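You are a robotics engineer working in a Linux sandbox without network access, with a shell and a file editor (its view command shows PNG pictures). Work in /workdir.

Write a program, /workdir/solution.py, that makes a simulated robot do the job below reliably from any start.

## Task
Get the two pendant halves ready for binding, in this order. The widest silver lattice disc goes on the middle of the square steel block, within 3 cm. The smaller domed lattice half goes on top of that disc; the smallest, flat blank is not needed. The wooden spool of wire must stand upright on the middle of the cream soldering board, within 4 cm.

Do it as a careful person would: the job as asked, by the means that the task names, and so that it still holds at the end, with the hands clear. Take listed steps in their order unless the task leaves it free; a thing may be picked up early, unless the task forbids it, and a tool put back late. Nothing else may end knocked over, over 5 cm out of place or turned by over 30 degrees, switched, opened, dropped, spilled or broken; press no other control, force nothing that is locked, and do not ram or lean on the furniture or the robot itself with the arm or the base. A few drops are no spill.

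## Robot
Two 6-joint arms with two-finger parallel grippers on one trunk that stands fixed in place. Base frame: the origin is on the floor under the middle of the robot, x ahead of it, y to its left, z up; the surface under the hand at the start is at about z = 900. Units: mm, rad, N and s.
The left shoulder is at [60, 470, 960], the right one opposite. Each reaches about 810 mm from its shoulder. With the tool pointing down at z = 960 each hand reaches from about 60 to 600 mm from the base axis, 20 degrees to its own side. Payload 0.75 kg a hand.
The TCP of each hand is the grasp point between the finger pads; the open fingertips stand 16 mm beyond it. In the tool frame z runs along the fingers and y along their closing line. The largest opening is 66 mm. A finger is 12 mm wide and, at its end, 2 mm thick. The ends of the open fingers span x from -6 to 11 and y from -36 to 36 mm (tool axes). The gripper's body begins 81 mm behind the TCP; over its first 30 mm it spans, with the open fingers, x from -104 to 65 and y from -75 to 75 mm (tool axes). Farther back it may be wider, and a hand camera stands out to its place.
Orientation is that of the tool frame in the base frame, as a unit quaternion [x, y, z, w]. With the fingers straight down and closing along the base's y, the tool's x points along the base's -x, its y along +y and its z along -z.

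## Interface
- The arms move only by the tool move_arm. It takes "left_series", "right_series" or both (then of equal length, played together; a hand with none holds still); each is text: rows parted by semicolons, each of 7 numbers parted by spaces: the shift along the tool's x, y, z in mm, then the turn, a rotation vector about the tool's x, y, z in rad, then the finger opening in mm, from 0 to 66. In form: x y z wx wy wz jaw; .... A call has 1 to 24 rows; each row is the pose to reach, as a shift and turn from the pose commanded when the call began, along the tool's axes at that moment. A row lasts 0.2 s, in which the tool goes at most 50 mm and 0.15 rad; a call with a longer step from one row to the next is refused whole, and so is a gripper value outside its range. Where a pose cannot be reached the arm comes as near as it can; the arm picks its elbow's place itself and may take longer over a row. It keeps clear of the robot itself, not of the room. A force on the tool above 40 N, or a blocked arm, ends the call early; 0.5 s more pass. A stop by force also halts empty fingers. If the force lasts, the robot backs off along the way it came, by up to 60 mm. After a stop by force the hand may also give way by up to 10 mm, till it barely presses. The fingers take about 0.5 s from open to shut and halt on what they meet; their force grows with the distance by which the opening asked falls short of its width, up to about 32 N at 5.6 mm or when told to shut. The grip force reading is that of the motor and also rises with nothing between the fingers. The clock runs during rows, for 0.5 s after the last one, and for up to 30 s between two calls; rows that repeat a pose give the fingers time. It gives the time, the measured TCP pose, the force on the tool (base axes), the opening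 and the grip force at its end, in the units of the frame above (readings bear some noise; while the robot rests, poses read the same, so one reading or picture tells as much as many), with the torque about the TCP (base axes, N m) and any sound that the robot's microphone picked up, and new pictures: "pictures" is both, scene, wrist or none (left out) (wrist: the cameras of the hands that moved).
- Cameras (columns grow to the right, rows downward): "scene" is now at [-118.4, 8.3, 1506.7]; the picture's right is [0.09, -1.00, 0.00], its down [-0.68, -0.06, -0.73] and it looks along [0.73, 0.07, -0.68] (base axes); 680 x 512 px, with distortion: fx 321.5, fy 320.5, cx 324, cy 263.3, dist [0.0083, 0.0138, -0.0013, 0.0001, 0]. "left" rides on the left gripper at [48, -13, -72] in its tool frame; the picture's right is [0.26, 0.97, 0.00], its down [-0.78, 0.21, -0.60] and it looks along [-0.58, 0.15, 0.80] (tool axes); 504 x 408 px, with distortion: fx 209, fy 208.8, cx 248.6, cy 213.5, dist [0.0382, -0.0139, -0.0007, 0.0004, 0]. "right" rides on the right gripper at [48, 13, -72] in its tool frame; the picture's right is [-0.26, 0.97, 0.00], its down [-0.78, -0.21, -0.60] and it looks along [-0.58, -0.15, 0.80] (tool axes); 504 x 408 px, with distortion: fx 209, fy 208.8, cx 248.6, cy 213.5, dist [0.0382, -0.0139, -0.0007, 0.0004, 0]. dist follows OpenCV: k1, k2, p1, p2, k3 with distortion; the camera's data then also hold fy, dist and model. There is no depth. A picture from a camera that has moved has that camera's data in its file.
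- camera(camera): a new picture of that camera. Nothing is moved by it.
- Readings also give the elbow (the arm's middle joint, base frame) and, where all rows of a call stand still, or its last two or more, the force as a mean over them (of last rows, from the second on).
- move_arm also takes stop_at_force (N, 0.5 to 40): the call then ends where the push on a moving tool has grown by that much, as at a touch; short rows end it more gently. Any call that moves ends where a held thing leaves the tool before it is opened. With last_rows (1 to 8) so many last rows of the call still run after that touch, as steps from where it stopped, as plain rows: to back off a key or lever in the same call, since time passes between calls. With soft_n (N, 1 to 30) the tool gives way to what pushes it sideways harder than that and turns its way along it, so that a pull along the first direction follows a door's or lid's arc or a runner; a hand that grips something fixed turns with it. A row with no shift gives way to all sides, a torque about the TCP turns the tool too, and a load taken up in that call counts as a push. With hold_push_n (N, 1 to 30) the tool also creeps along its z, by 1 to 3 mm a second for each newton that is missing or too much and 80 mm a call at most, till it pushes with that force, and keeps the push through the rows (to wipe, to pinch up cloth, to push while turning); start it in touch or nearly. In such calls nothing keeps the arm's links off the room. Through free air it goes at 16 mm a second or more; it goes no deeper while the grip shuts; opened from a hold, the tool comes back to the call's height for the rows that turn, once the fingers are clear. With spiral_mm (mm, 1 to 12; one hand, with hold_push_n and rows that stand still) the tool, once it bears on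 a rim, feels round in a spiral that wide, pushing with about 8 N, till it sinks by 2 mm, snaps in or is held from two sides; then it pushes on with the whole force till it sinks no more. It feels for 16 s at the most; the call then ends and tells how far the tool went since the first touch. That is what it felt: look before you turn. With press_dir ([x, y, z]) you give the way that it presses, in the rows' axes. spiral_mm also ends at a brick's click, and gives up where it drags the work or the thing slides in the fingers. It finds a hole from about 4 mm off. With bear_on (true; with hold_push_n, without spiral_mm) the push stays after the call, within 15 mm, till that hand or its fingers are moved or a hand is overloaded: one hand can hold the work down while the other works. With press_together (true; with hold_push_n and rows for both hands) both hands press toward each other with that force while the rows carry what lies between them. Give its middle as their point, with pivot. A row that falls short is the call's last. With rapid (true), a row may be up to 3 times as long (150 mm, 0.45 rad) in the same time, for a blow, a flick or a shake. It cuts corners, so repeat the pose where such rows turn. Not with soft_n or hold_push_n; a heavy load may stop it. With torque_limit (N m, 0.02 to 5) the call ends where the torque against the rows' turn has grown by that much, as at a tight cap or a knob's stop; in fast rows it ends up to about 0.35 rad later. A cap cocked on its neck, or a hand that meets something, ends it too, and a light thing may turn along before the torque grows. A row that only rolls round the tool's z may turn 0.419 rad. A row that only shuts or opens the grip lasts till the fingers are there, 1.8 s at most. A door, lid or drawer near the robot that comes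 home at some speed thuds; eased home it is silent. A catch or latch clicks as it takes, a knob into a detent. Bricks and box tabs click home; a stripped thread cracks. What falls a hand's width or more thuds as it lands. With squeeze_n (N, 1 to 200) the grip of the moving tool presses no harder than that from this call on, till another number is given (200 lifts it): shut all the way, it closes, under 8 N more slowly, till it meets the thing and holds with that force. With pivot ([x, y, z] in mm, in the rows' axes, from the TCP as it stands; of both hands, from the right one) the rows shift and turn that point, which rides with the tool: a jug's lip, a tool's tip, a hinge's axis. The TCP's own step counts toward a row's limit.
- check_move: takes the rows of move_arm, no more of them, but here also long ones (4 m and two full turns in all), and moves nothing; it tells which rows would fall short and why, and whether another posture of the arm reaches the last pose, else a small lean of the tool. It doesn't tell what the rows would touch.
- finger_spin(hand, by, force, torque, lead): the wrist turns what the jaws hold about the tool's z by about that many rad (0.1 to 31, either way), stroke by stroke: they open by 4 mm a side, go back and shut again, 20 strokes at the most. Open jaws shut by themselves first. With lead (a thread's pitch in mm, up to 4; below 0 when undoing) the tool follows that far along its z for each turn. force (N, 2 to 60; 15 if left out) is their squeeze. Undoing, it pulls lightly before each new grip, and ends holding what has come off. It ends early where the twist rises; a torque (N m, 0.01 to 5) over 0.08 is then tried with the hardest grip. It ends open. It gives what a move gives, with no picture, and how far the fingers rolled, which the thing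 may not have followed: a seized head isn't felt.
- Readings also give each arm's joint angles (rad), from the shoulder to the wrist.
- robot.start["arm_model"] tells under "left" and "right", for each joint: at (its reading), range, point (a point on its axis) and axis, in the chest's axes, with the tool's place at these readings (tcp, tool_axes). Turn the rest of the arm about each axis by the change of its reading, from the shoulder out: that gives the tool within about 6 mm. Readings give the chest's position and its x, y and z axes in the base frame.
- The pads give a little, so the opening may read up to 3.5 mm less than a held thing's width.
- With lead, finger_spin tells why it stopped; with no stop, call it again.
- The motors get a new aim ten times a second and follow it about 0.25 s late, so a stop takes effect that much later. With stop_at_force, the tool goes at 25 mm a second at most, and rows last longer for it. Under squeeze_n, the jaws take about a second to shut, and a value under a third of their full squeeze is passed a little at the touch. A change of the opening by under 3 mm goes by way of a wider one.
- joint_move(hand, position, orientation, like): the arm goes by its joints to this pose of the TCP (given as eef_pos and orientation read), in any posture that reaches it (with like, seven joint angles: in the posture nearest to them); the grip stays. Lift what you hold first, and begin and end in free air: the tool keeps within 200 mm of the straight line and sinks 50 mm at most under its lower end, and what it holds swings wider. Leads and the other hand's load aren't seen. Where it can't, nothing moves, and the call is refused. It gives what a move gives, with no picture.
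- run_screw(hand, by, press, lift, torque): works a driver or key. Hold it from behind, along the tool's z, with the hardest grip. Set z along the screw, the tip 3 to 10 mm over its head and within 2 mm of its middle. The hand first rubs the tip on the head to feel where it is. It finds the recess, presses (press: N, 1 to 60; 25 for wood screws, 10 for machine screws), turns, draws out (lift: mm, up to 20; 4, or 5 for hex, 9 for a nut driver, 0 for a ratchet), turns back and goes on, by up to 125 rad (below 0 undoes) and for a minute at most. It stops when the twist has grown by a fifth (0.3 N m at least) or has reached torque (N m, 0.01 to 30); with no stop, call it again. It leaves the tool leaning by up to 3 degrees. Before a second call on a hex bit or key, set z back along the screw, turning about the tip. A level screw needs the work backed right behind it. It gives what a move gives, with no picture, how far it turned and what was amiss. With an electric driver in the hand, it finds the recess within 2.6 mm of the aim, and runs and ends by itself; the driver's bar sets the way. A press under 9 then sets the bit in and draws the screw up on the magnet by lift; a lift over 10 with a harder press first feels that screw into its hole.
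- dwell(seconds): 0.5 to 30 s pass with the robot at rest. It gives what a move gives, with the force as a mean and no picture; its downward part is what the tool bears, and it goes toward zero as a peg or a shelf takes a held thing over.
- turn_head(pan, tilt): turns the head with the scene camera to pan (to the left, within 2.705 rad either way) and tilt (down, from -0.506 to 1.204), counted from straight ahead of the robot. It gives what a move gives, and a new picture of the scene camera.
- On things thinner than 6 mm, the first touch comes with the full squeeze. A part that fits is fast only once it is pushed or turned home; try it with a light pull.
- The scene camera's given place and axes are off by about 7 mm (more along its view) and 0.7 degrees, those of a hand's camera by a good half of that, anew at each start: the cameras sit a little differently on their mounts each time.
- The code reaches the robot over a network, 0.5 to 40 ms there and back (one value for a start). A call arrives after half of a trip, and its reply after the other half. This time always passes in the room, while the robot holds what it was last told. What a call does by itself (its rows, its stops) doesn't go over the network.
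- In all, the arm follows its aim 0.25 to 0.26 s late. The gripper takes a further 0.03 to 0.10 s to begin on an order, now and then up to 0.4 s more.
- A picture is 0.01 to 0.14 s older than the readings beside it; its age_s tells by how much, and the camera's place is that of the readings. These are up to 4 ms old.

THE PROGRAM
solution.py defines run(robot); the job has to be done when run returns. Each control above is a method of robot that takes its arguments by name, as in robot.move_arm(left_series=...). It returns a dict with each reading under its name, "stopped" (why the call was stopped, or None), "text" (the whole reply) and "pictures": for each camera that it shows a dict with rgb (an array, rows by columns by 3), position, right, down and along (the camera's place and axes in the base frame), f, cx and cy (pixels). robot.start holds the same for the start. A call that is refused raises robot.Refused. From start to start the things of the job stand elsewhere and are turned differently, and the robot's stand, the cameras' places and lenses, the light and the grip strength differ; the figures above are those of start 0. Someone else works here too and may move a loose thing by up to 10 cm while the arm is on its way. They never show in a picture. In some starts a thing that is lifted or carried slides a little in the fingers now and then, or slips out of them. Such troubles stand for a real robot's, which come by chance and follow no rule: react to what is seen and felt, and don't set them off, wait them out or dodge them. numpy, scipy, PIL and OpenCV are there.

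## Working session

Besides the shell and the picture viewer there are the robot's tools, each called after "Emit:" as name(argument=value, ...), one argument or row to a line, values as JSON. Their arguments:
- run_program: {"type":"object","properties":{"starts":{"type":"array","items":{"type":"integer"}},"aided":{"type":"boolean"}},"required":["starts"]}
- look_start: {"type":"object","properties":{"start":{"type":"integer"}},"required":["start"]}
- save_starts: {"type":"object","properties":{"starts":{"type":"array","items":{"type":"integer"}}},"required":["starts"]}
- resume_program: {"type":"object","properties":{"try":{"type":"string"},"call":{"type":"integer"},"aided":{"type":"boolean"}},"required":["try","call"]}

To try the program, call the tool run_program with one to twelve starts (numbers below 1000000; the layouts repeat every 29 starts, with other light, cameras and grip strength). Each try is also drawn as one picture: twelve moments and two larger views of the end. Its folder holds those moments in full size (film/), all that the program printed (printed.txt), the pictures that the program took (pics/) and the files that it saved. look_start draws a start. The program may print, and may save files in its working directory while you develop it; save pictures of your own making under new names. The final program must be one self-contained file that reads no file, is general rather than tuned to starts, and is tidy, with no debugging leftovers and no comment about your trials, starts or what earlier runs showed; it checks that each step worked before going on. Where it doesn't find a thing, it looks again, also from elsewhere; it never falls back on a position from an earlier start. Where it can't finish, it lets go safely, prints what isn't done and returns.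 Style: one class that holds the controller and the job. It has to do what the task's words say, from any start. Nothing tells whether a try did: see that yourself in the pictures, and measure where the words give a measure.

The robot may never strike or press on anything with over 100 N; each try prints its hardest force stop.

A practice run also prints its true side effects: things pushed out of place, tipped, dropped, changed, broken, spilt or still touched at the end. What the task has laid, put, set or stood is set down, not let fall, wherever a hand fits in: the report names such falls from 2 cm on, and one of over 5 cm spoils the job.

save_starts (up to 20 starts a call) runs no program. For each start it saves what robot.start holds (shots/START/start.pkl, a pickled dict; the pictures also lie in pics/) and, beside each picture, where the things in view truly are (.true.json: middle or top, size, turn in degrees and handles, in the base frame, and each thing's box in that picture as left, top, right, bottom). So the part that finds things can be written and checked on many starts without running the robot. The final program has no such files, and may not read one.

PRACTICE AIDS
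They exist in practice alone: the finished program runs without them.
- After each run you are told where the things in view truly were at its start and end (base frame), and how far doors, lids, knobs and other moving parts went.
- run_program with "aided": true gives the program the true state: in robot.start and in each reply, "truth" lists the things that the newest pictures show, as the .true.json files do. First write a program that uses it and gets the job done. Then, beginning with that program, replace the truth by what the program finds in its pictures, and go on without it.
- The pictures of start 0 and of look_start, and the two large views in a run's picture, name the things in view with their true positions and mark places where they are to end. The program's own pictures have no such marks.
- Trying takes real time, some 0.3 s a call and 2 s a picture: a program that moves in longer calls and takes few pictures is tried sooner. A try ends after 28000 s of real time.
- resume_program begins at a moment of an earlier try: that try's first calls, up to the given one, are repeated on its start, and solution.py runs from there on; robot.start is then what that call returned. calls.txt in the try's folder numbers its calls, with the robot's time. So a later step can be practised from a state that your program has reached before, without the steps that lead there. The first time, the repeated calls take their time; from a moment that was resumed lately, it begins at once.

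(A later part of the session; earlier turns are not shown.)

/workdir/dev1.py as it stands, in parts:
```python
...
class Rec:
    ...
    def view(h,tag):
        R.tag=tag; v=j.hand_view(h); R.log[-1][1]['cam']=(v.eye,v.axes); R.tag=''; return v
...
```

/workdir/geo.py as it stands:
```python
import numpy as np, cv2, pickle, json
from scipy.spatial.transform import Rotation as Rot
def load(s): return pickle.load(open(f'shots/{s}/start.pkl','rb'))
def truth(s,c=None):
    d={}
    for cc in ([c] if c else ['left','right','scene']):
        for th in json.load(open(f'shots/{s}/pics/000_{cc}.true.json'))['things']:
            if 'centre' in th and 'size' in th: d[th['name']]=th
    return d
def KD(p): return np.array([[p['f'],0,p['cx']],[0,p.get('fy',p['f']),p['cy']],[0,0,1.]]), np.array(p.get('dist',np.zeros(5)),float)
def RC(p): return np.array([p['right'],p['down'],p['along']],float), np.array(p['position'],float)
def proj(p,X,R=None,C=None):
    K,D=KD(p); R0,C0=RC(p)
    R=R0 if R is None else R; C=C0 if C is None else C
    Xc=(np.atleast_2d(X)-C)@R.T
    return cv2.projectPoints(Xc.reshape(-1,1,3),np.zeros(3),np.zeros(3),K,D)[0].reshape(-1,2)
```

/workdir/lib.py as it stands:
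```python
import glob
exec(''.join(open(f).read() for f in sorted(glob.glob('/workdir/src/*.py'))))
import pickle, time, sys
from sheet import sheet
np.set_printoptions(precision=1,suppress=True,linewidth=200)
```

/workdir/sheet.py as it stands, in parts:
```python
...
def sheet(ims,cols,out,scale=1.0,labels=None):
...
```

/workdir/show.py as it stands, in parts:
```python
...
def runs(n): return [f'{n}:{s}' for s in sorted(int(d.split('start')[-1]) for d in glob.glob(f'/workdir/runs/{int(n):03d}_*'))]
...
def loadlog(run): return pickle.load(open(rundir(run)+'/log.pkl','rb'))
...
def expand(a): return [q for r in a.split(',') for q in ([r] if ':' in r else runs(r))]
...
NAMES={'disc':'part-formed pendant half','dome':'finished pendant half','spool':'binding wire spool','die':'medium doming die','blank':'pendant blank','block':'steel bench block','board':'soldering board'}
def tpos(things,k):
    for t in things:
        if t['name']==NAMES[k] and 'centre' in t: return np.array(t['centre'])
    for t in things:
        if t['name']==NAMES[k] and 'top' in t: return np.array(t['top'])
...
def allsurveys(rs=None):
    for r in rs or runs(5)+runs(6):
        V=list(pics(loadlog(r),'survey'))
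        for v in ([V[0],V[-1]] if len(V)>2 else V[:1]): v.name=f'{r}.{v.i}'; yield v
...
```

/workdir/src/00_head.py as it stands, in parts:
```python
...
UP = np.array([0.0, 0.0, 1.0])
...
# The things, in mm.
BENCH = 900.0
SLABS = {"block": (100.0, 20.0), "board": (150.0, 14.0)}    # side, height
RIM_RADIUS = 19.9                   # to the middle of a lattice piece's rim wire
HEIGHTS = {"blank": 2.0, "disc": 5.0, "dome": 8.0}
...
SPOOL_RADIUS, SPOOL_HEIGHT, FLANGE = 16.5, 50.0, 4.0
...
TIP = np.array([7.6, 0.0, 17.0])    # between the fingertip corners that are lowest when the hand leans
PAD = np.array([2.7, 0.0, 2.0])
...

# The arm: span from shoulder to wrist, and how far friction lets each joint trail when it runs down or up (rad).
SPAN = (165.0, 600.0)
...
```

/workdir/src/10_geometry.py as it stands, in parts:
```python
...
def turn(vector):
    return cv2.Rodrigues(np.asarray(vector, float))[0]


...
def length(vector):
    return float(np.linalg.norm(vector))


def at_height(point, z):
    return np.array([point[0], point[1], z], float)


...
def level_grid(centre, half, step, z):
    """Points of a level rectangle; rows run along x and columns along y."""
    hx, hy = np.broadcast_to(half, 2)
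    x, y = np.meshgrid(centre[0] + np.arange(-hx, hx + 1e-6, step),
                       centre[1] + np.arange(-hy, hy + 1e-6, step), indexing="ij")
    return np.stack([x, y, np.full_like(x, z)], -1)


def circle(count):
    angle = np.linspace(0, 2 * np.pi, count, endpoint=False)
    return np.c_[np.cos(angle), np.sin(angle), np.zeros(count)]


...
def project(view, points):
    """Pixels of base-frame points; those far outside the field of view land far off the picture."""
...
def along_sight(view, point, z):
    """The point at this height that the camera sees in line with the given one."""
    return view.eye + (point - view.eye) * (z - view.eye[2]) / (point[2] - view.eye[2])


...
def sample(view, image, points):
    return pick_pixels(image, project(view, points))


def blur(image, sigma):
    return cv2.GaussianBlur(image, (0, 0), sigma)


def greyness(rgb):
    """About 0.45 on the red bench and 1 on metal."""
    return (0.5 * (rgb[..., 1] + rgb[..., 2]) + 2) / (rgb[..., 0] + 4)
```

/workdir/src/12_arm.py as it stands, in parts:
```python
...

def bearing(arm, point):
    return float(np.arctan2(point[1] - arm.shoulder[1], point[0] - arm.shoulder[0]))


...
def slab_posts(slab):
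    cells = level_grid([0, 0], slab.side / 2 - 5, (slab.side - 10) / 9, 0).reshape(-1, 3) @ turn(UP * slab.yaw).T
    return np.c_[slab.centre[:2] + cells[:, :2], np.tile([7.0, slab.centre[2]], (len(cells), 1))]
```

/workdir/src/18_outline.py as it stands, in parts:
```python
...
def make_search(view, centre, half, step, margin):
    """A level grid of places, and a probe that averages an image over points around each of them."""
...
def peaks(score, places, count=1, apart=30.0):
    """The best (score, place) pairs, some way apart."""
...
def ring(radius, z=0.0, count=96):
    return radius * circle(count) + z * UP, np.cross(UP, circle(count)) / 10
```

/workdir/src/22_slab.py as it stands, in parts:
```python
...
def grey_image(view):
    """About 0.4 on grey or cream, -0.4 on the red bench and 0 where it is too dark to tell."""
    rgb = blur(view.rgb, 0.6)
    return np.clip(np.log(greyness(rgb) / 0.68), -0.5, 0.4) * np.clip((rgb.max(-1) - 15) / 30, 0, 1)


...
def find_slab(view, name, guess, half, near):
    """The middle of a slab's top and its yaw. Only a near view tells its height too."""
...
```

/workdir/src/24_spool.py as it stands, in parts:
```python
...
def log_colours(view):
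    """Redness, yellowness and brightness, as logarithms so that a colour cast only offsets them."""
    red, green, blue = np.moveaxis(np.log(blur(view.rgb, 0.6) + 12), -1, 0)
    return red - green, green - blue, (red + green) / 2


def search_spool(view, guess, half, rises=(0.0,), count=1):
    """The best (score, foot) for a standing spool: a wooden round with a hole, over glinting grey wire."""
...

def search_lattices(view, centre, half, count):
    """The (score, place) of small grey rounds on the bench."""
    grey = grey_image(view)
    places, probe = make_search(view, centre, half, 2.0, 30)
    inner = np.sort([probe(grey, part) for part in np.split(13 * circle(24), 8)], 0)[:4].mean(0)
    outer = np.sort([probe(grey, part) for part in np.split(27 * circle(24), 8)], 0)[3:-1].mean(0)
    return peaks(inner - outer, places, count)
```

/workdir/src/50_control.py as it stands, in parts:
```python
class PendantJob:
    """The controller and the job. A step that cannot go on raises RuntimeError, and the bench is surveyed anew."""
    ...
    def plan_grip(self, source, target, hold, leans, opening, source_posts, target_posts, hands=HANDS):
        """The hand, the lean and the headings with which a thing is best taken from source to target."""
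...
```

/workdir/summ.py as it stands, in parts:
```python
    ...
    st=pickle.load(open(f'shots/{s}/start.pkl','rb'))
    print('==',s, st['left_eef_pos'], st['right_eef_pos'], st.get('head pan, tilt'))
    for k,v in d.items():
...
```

```bash
cd /workdir && python3 - <<'EOF'
from show import *
seen=set()
for r in runs(4)+runs(5)+runs(6):
    try: L=loadlog(r)
    except Exception as e: continue
    for e in L[1:]:
        rep=e[-1]
        if isinstance(rep,dict) and 'text' in rep and (rep.get('stopped') or 'reach' in rep['text']):
            t=rep['text'].split('time:')[0][:420]
            if t[:25] not in seen: seen.add(t[:25]); print(r,repr(rep['stopped']),t)
L=loadlog('6:4')
for i in range(70,len(L)):
    tag,x,rep=L[i]; t=x['T'][NAMES['spool']]; print(i,tag,t['centre'],t['tilt'],rep.get('right_eef_pos'),rep.get('right_finger_gap'),rep.get('time'))
EOF
cat > t17.py <<'EOF'
from show import *
from geo import load,truth
import json
rng=np.random.default_rng(0)
class Rb: pass
for s in range(29):
    r=Rb(); r.start=load(s); j=PendantJob(r)
    th=[t for c in ('scene','left','right') for t in json.load(open(f'shots/{s}/pics/000_{c}.true.json'))['things']]
    P={k:tpos(th,k) for k in NAMES}; o=[]; none=np.zeros((0,4))
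    for k in ('disc','dome','spool'):
        if P[k] is None: o.append('?'); continue
        def plan(p): return j.plan_grip(at_height(p,900),at_height(P['block'],920),TIP,np.arange(0.45,0.96,0.1),58,none,none) if k!='spool' else j.plan_grip(at_height(p,932),at_height(P['board'],946),PAD,np.arange(0.65,1.16,0.1),58,none,none)
        g=plan(P[k]); o.append(f'{k} {g.hand[0]} {g.lean:.2f}' if g else k+' NONE'); o.append(sum(plan(P[k]+95*d) is None for d in circle(8)))
    print(s,*o,P['block'][:2])
EOF
python3 t17.py
```

```text
6:4 'stopped in row 14 (right hand): the held thing left the tool; the commanded pose is now the measured one' 
70 move_arm: [611.0, -61.0, 925.0] 0 [609.4, -60.1, 936.9] 66.0 79.4
71 camera:spool at [611.0, -61.0, 925.0] 0 None None None
72 move_arm: [613.0, -63.0, 925.0] 0 [609.6, -59.0, 936.6] 31.5 82.2
73 camera:spool shut [613.0, -63.0, 925.0] 0 None None None
74 move_arm: [614.0, -67.0, 962.0] 0 [611.8, -62.2, 973.3] 31.5 83.6
75 camera:spool lifted [614.0, -67.0, 962.0] 0 None None None
76 move_arm: [484.0, -102.0, 925.0] 0 [398.4, -144.5, 978.2] 0.6 86.8
77 move_arm: [484.0, -102.0, 925.0] 0 [222.9, -721.8, 1141.1] 0.6 92.2
78 turn_head:survey [484.0, -102.0, 925.0] 0 [222.5, -722.3, 1141.2] 0.6 93.2
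0 disc l 0.45 0 dome l 0.45 0 spool l 1.05 3 [600. 221.]
1 disc l 0.45 0 dome l 0.45 0 spool l 0.75 0 [486. 123.]
2 disc l 0.75 0 dome l 0.75 0 spool l 0.65 0 [638. 107.]
3 disc l 0.45 0 dome l 0.45 0 spool l 0.75 2 [491. 194.]
4 disc l 0.45 0 dome l 0.45 0 spool r 0.75 2 [512. 194.]
5 disc l 0.45 0 dome l 0.45 0 spool r 0.65 0 [525.  55.]
6 disc l 0.45 0 dome l 0.45 0 spool l 0.65 0 [603. 154.]
7 disc l 0.45 0 dome l 0.45 0 spool l 0.95 2 [604. 162.]
8 disc l 0.45 0 dome l 0.45 0 spool l 1.05 3 [544. 141.]
9 disc l 0.45 0 dome l 0.45 0 spool r 0.65 0 [514. 196.]
10 disc l 0.45 0 dome l 0.45 0 spool l 0.75 0 [620. 168.]
11 disc l 0.45 0 dome l 0.45 0 spool l 0.75 1 [524. 147.]
12 disc l 0.85 0 dome l 0.85 0 spool r 0.75 1 [670. 107.]
13 disc l 0.45 0 dome l 0.45 0 spool r 0.65 0 [498. 144.]
14 disc l 0.45 0 dome l 0.45 0 spool l 0.95 2 [564. 154.]
15 disc l 0.45 0 dome l 0.45 0 spool l 0.65 0 [545. 157.]
16 disc l 0.45 0 dome l 0.45 0 spool l 1.05 3 [561. 208.]
17 disc l 0.75 0 dome l 0.75 0 spool r 0.65 0 [559.   1.]
18 disc l 0.45 0 dome l 0.45 0 spool r 0.65 0 [574. 145.]
19 disc l 0.45 0 dome l 0.45 0 spool r 0.65 0 [494.  85.]
20 disc l 0.45 0 dome l 0.45 0 spool l 0.65 0 [535. 240.]
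21 disc l 0.45 0 dome l 0.45 0 spool l 0.65 0 [567. 184.]
22 disc l 0.55 0 dome l 0.55 0 spool r 0.85 3 [606. 137.]
23 disc l 0.45 0 dome l 0.45 0 spool r 0.95 1 [563. 192.]
24 disc l 0.45 0 dome l 0.45 0 spool l 0.65 0 [566. 192.]
25 disc l 0.55 0 dome l 0.55 0 spool r 0.65 0 [587.  90.]
26 disc l 0.45 0 dome l 0.45 0 spool r 0.75 1 [536. 179.]
27 disc l 0.45 0 dome l 0.45 0 spool l 0.65 0 [517. 162.]
28 disc l 0.65 0 dome l 0.65 0 spool r 0.65 0 [535. -12.]
```

```bash
cd /workdir && python3 - <<'EOF'
p='/workdir/src/24_spool.py'; s=open(p).read()
s=s[:s.index('\n\ndef search_lattices')]
open(p,'w').write(s)
p='/workdir/src/00_head.py'; s=open(p).read()
s=s.replace("BENCH = 900.0\n","BENCH = 900.0\nMIDDLE, EXTENT = np.array([490.0, 50.0, BENCH]), (300.0, 520.0)     # the part of the bench that is searched\n")
a=s.index('# The arm:'); 
s=s[:a]+'''# The arm: its span from shoulder to wrist, and how far friction lets each joint trail (rad) when it runs
# backward or forward, with the fingertips 300 mm and 700 mm from the shoulder.
SPAN = (165.0, 600.0)
TRAIL_NEAR = np.array([[-3, -11, -11, -3, -5, -3], [3, 14, 4, 3, 7, 3]]) / 1000
TRAIL_FAR = np.array([[-3, -43, -2, -3, -15, -3], [3, 7, 14, 3, -2, 3]]) / 1000
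TRAVEL_HEIGHT = BENCH + 115
'''
open(p,'w').write(s)
p='/workdir/src/12_arm.py'; s=open(p).read()
s=s.replace('''def bearing(''','''def trail(arm, tip):
    return TRAIL_NEAR + (TRAIL_FAR - TRAIL_NEAR) * (length((tip - arm.shoulder)[:2]) - 300) / 400


def bearing(''')
s+='''

def round_post(foot, radius, height):
    return np.array([[foot[0], foot[1], radius, foot[2] + height]])


def inset(slab, points):
    """How far points lie inside a slab's outline, seen from above."""
    return slab.side / 2 - np.abs(((points - slab.centre) @ turn(UP * slab.yaw))[..., :2]).max(-1)
'''
open(p,'w').write(s)
EOF
cat > src/30_scene.py <<'EOF'


# --------------------------------------------------------------- the scene

def covered(view, posts):
    """The pixels in which these posts show."""
    mask = np.zeros(view.rgb.shape[:2], np.uint8)
    for x, y, radius, top in posts:
        corners = np.vstack([ring(radius + 4, z, 12)[0] for z in (BENCH, top)]) + [x, y, 0]
        cv2.fillConvexPoly(mask, cv2.convexHull(project(view, corners).round().astype(np.int32)), 1)
    return mask > 0


def sectors(probe, image, radius):
    return np.sort([probe(image, part) for part in np.split(radius * circle(24), 8)], 0)


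def lattices_on_bench(view, known):
    """The (score, foot) of small grey rounds that lie free on the bench; clear ones score over 1."""
    grey = grey_image(view)
    grey = np.where(known, ndimage.grey_erosion(blur(grey, 2), 15), grey)
    places, probe = make_search(view, MIDDLE + 3 * UP, EXTENT, 2.0, 40)
    around = sectors(probe, grey, 27)[4:].mean(0) / 2 + sectors(probe, grey, 39)[4:].mean(0) / 2
    return peaks((sectors(probe, grey, 13)[:4].mean(0) - around) / 0.3, places - 3 * UP, 6)


def lattices_on_slab(view, slab, known):
    """The (score, foot) of small patterned rounds on a slab's plain top; clear ones score over 1."""
    brightness = log_colours(view)[2]
    pattern = np.where(known, 0, blur(np.abs(brightness - blur(brightness, 2.5)), 1.0))
    places, probe = make_search(view, slab.centre + 3 * UP, 2 * round(slab.side / 3), 2.0, 15)
    score = sectors(probe, pattern, 12)[:4].mean(0) / 0.03
    return peaks(score * (inset(slab, places) > 8), places - 3 * UP, 2)


def other_things(view, known):
    """Posts as tall as the picture allows, wherever it shows something that is neither bench nor known."""
    redness = blur(log_colours(view)[0], 0.8)
    thing = ((ndimage.grey_closing(blur(redness, 2), 51) - redness > 0.22) & ~known).astype(np.uint8)
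    thing = cv2.morphologyEx(thing, cv2.MORPH_OPEN, np.ones((3, 3), np.uint8))
    feet = level_grid(MIDDLE, EXTENT, 10.0, BENCH)
    heights = 10.0 * np.cumprod([sample(view, thing, feet + z * UP) for z in range(5, 60, 10)], 0).sum(0)
    return np.c_[feet[heights > 0][:, :2], np.full((heights > 0).sum(), 5.0), BENCH + heights[heights > 0]]


def read_scene(view):
    """What a picture of the head's camera shows: slabs, possible spools and lattice pieces, and obstacles."""
    slabs = {name: find_slab(view, name, MIDDLE + height * UP, EXTENT, False) for name, (_, height) in SLABS.items()}
    spools = []
    for score, foot in search_spool(view, MIDDLE, EXTENT, count=2):
        for slab in slabs.values():
            raised = along_sight(view, foot + SPOOL_HEIGHT * UP, slab.centre[2] + SPOOL_HEIGHT)
            if inset(slab, raised) > 0:
                foot = raised - SPOOL_HEIGHT * UP
        if score > 1.0:
            spools.append(SimpleNamespace(foot=foot, clear=score > 1.5, shine=0.0,
                                          post=round_post(foot, SPOOL_RADIUS, SPOOL_HEIGHT)))
    behind_spool = covered(view, [spool.post[0] for spool in spools if spool.clear])
    known = behind_spool | covered(view, np.vstack([slab_posts(slab) for slab in slabs.values()]))
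    found = sum((lattices_on_slab(view, slab, behind_spool) for slab in slabs.values()), lattices_on_bench(view, known))
    lattices = [SimpleNamespace(foot=foot, clear=score > 1, post=round_post(foot, RIM_RADIUS + 1, HEIGHTS["dome"]),
                                shine=float(sample(view, view.rgb, level_grid(foot, 12, 2, foot[2] + 3)).mean()), score=score)
                for score, foot in found if score > 0.6]
    known |= covered(view, [lattice.post[0] for lattice in lattices if lattice.clear])
    return SimpleNamespace(slabs=slabs, spools=spools, lattices=lattices, others=other_things(view, known))
EOF
cat > t18.py <<'EOF'
from show import *
ims=[];lab=[]
for v in allsurveys(expand(sys.argv[1])):
    t=time.time(); S=read_scene(v); o=[]
    for l in sorted(S.lattices,key=lambda l:-l.score):
        k=[k for k in ('disc','dome','blank') if tpos(v.truth,k) is not None and length((tpos(v.truth,k)-l.foot)[:2])<32]
        o+=[f"{k[0] if k else l.foot.astype(int)}:{l.score:.2f}/{l.shine:.0f}"]
    print(v.name,*o,round(time.time()-t,1))
    g=level_grid(MIDDLE,EXTENT,2,900); im=np.ascontiguousarray(sample(v,v.rgb,g)[...,::-1].astype(np.uint8))
    for x,y,r,top in S.others: cv2.circle(im,(int((y-g[0,0,1])/2),int((x-g[0,0,0])/2)),1,(int(255-(top-900)*4),255,int((top-900)*4)),-1)
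    ims.append(im[::-1,::-1]); lab.append(v.name)
sheet(ims[:12],3,'v/a.png',1,lab)
EOF
python3 t18.py 5,6
```

```text
5:1.4 [421 148 920]:3.38/80 [435  72 920]:2.87/106 [345  25 914]:2.82/102 [271 -80 914]:2.75/114 [ 496 -390  900]:1.66/160 dome:1.48/96 disc:1.47/52 [484 122 900]:1.04/103 [642 570 900]:0.76/73 1.0
5:1.101 disc:5.08/93 [422 148 920]:3.50/80 [345  25 914]:2.79/101 [271 -80 914]:2.76/113 [ 496 -390  900]:1.65/160 disc:1.03/68 [642 570 900]:0.78/73 0.9
6:0.3 [459  11 914]:3.22/112 [552 203 920]:2.52/82 [347 161 914]:2.51/101 [578 277 920]:1.63/68 dome:1.62/82 [ 624 -268  900]:1.47/189 [620 232 900]:1.35/80 disc:1.25/52 1.0
6:0.98 dome:4.09/95 [459  11 914]:3.22/113 [553 206 920]:2.48/80 [465  47 914]:2.45/107 disc:1.50/48 [ 624 -268  900]:1.46/186 dome:1.36/68 0.9
6:2.4 [570  79 920]:4.55/106 [682 111 920]:4.29/93 [ 332 -202  914]:2.51/120 [392 -26 914]:2.50/99 dome:1.48/92 [ 594 -404  900]:1.47/166 disc:1.23/58 [646  98 900]:1.02/118 0.9
6:3.4 [362 -11 914]:3.05/112 [ 420 -129  914]:2.70/101 [457 169 920]:2.23/83 [ 564 -338  900]:1.62/157 dome:1.53/78 disc:1.51/57 [539 163 920]:1.43/77 [518 212 900]:1.38/76 0.9
6:4.3 [453 187 920]:3.19/92 [ 404 -234  914]:2.94/140 [511 133 920]:2.52/108 [ 272 -236  914]:2.30/138 disc:1.57/85 dome:1.56/105 [ 572 -426  900]:1.38/168 [526 194 900]:1.22/103 1.0
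6:4.78 dome:4.05/101 [452 186 920]:3.28/89 [ 404 -236  914]:2.90/133 [ 272 -106  914]:2.36/131 [ 572 -426  900]:1.36/168 disc:1.36/70 dome:1.24/84 0.8
6:5.3 [452  64 920]:3.70/109 [494  -1 920]:3.38/140 [362 -68 914]:2.91/129 [ 384 -108  914]:2.03/134 disc:1.69/69 [658 478 900]:1.58/94 dome:1.51/94 [524  54 900]:1.34/134 [656 538 900]:0.93/77 0.9
6:6.3 [410  35 914]:3.83/100 [382 -14 914]:3.01/112 [585 108 920]:2.84/112 [655 154 920]:2.37/85 dome:1.88/94 disc:1.50/43 [ 548 -238  900]:1.35/189 [618 164 900]:1.03/97 0.7
6:7.3 [549 131 920]:3.04/91 [442 -44 914]:2.27/93 [318   1 914]:2.23/110 [573 203 920]:2.05/78 dome:1.80/99 [ 604 -354  900]:1.50/164 disc:1.44/75 [618 162 900]:1.35/94 0.8
6:7.98 disc:4.79/78 [549 131 920]:3.14/88 [442 -44 914]:2.28/92 [318   1 914]:2.22/109 [ 604 -354  900]:1.52/162 disc:1.37/60 0.6
6:8.3 [491 101 920]:3.78/115 [ 329 -153  914]:2.88/126 [569  79 920]:2.64/123 [287  28 914]:2.61/114 dome:1.57/104 [ 588 -352  900]:1.39/178 disc:1.35/52 [556 132 900]:1.20/115 0.7
6:9.4 [442 192 920]:3.87/73 [247 -55 914]:2.74/113 [498 142 920]:2.73/93 [ 225 -185  914]:2.65/123 [ 512 -328  900]:1.56/181 dome:1.49/97 disc:1.32/67 [516 202 900]:0.89/88 0.6
6:12.3 [591  91 920]:4.38/96 [477 -82 914]:3.62/150 [621 159 920]:3.41/86 [ 367 -132  914]:3.35/153 [718 536 900]:1.58/94 disc:1.40/79 dome:1.36/103 [ 630 -412  900]:1.19/160 [662 114 900]:0.75/106 [772 128 900]:0.61/42 0.7
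6:12.95 [591  91 920]:4.66/96 [477 -82 914]:3.55/150 [621 159 920]:3.48/85 [ 367 -132  914]:3.36/153 [720 538 900]:1.55/96 dome:1.50/108 [ 630 -412  900]:1.21/160 disc:0.74/85 [772 128 900]:0.60/42 0.7
6:17.3 [511  -6 920]:5.67/155 [565 -64 920]:4.46/188 [ 233 -339  914]:2.31/140 [ 363 -349  914]:2.01/114 [698 484 900]:1.53/92 disc:1.48/76 dome:1.42/99 [696 546 900]:1.05/77 [586 -10 900]:1.00/174 0.7
6:22.4 [566  99 920]:3.54/111 [648  95 920]:2.76/105 [ 446 -273  914]:2.66/123 [ 390 -335  914]:2.64/114 dome:1.67/96 disc:1.50/63 [ 612 -426  900]:1.36/150 [626 140 900]:1.08/105 0.7
```

View /workdir/v/a.png

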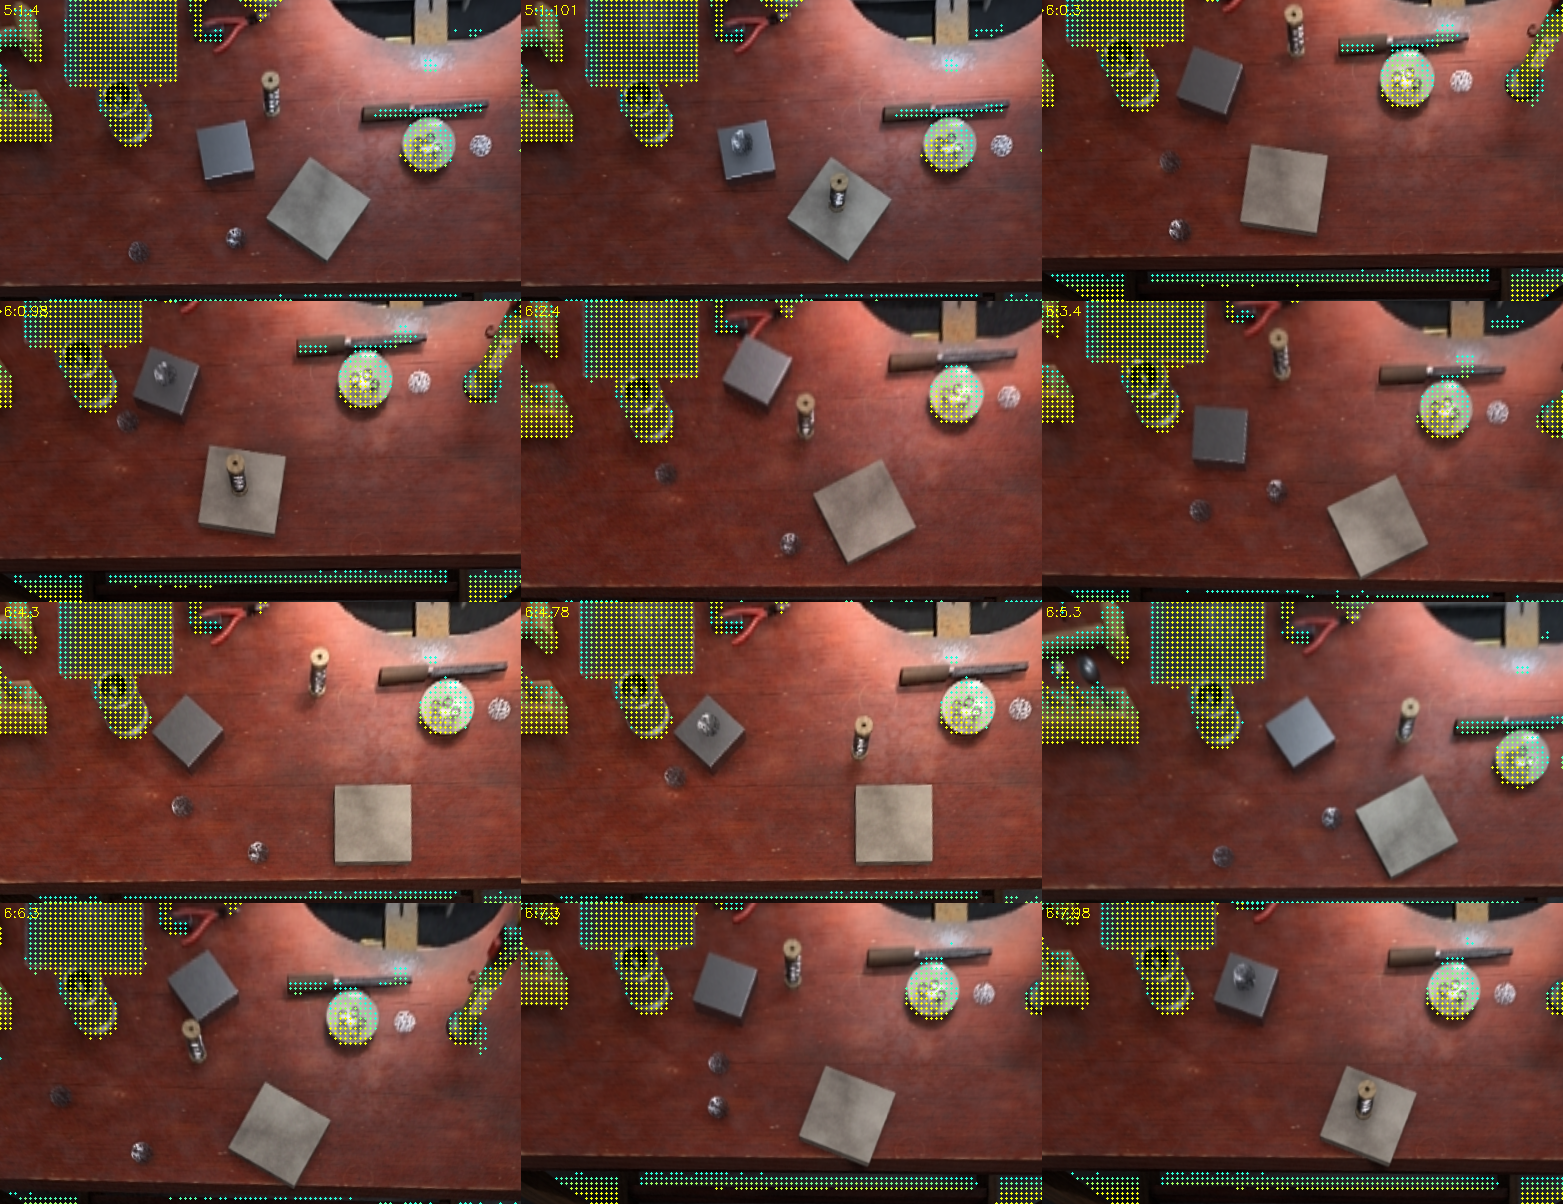

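```bash
cd /workdir && python3 - <<'EOF'
p='/workdir/src/30_scene.py'; s=open(p).read()
a=s.index('def lattices_on_bench'); b=s.index('def other_things')
s=s[:a]+'''def lattices_on_bench(view, known):
    """The (score, foot) of small grey rounds that lie free on the bench; clear ones score over 1."""
    grey = grey_image(view)
    grey[known] = np.median(sample(view, grey, level_grid(MIDDLE, EXTENT, 10.0, BENCH)))
    places, probe = make_search(view, MIDDLE + 3 * UP, EXTENT, 2.0, 40)
    around = sectors(probe, grey, 27)[4:].mean(0) / 2 + sectors(probe, grey, 39)[4:].mean(0) / 2
    return peaks((sectors(probe, grey, 13)[:4].mean(0) - around) / 0.3, places - 3 * UP, 6)


def lattices_on_slab(view, slab, known):
    """The (score, foot) of small patterned rounds on a slab's plain top; clear ones score over 1."""
    places = level_grid(slab.centre, 0.75 * slab.side, 2.0, slab.centre[2])
    top = ((inset(slab, places) > 9) & (sample(view, np.float32(known), places) == 0)).astype(np.float32)
    brightness = sample(view, log_colours(view)[2], places)
    pattern = np.abs(brightness - blur(brightness * top, 2.5) / (blur(top, 2.5) + 1e-6))
    round_patch = np.float32(np.linalg.norm(level_grid([0, 0], 20, 2.0, 0), axis=-1) <= 20)
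    score = cv2.filter2D(np.minimum(pattern, 0.12) * top, -1, round_patch / round_patch.sum()) / 0.035
    return peaks(score, places, 2, 36.0)


'''+s[b:]
s=s.replace("score=score)","score=score, grey=np.log(greyness(sample(view, view.rgb, level_grid(foot, 10, 2, foot[2] + 3)))).mean())")
open(p,'w').write(s)
EOF
sed -i 's|/{l.shine:.0f}"|/{l.shine:.0f}/{l.grey-np.log(greyness(sample(v,v.rgb,level_grid(S.slabs['"'block'"'].centre,30,3,920)))).mean():.2f}"|' t18.py; python3 t18.py 5,6
```

```text
5:1.4 [ 496 -390  900]:1.66/160/-0.07 dome:1.48/96/-0.14 disc:1.47/52/-0.33 [642 570 900]:0.76/73/-0.06 0.9
5:1.101 disc:2.24/98/0.01 [ 496 -390  900]:1.65/160/-0.07 [642 570 900]:0.78/73/-0.06 [473  91 920]:0.63/109/-0.01 0.7
6:0.3 dome:1.62/82/-0.17 [ 624 -268  900]:1.47/189/-0.04 disc:1.25/52/-0.34 0.8
6:0.98 dome:1.97/99/0.02 [ 624 -268  900]:1.46/186/-0.05 disc:1.43/48/-0.29 dome:0.65/73/-0.00 0.6
6:2.4 dome:1.48/92/-0.13 [ 594 -404  900]:1.47/166/-0.09 disc:1.23/58/-0.27 0.7
6:3.4 [ 564 -338  900]:1.62/157/-0.05 dome:1.53/78/-0.18 disc:1.51/57/-0.24 0.7
6:4.3 disc:1.57/85/-0.20 dome:1.56/105/-0.14 [ 572 -426  900]:1.38/168/-0.04 0.9
6:4.78 dome:2.03/116/0.01 [ 572 -426  900]:1.36/168/-0.05 disc:1.36/70/-0.26 0.8
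6:5.3 disc:1.69/69/-0.24 [658 478 900]:1.58/94/-0.02 dome:1.51/94/-0.11 [656 538 900]:0.93/77/-0.07 0.8
6:6.3 dome:1.88/94/-0.13 disc:1.50/43/-0.32 [ 548 -238  900]:1.35/189/-0.06 0.7
6:7.3 dome:1.80/99/-0.09 [ 604 -354  900]:1.50/164/-0.05 disc:1.44/75/-0.17 0.8
6:7.98 disc:2.04/85/0.01 [ 604 -354  900]:1.52/162/-0.06 [642 182 920]:0.63/85/-0.06 0.6
6:8.3 dome:1.57/104/-0.13 [ 588 -352  900]:1.39/178/-0.12 disc:1.35/52/-0.32 0.7
6:9.4 [ 512 -328  900]:1.56/181/-0.02 dome:1.49/97/-0.12 disc:1.32/67/-0.26 0.7
6:12.3 [718 536 900]:1.58/94/0.01 disc:1.40/79/-0.23 dome:1.36/103/-0.20 [ 630 -412  900]:1.19/160/-0.14 [772 128 900]:0.61/42/-0.11 0.7
6:12.95 [720 538 900]:1.55/96/-0.01 dome:1.50/108/-0.17 disc:1.39/101/0.01 [ 630 -412  900]:1.21/160/-0.14 [772 128 900]:0.60/42/-0.13 0.8
6:17.3 [698 484 900]:1.53/92/-0.02 disc:1.48/76/-0.22 dome:1.42/99/-0.14 [696 546 900]:1.05/77/-0.06 0.9
6:22.4 dome:1.67/96/-0.12 disc:1.50/63/-0.23 [ 612 -426  900]:1.36/150/-0.03 0.7
```

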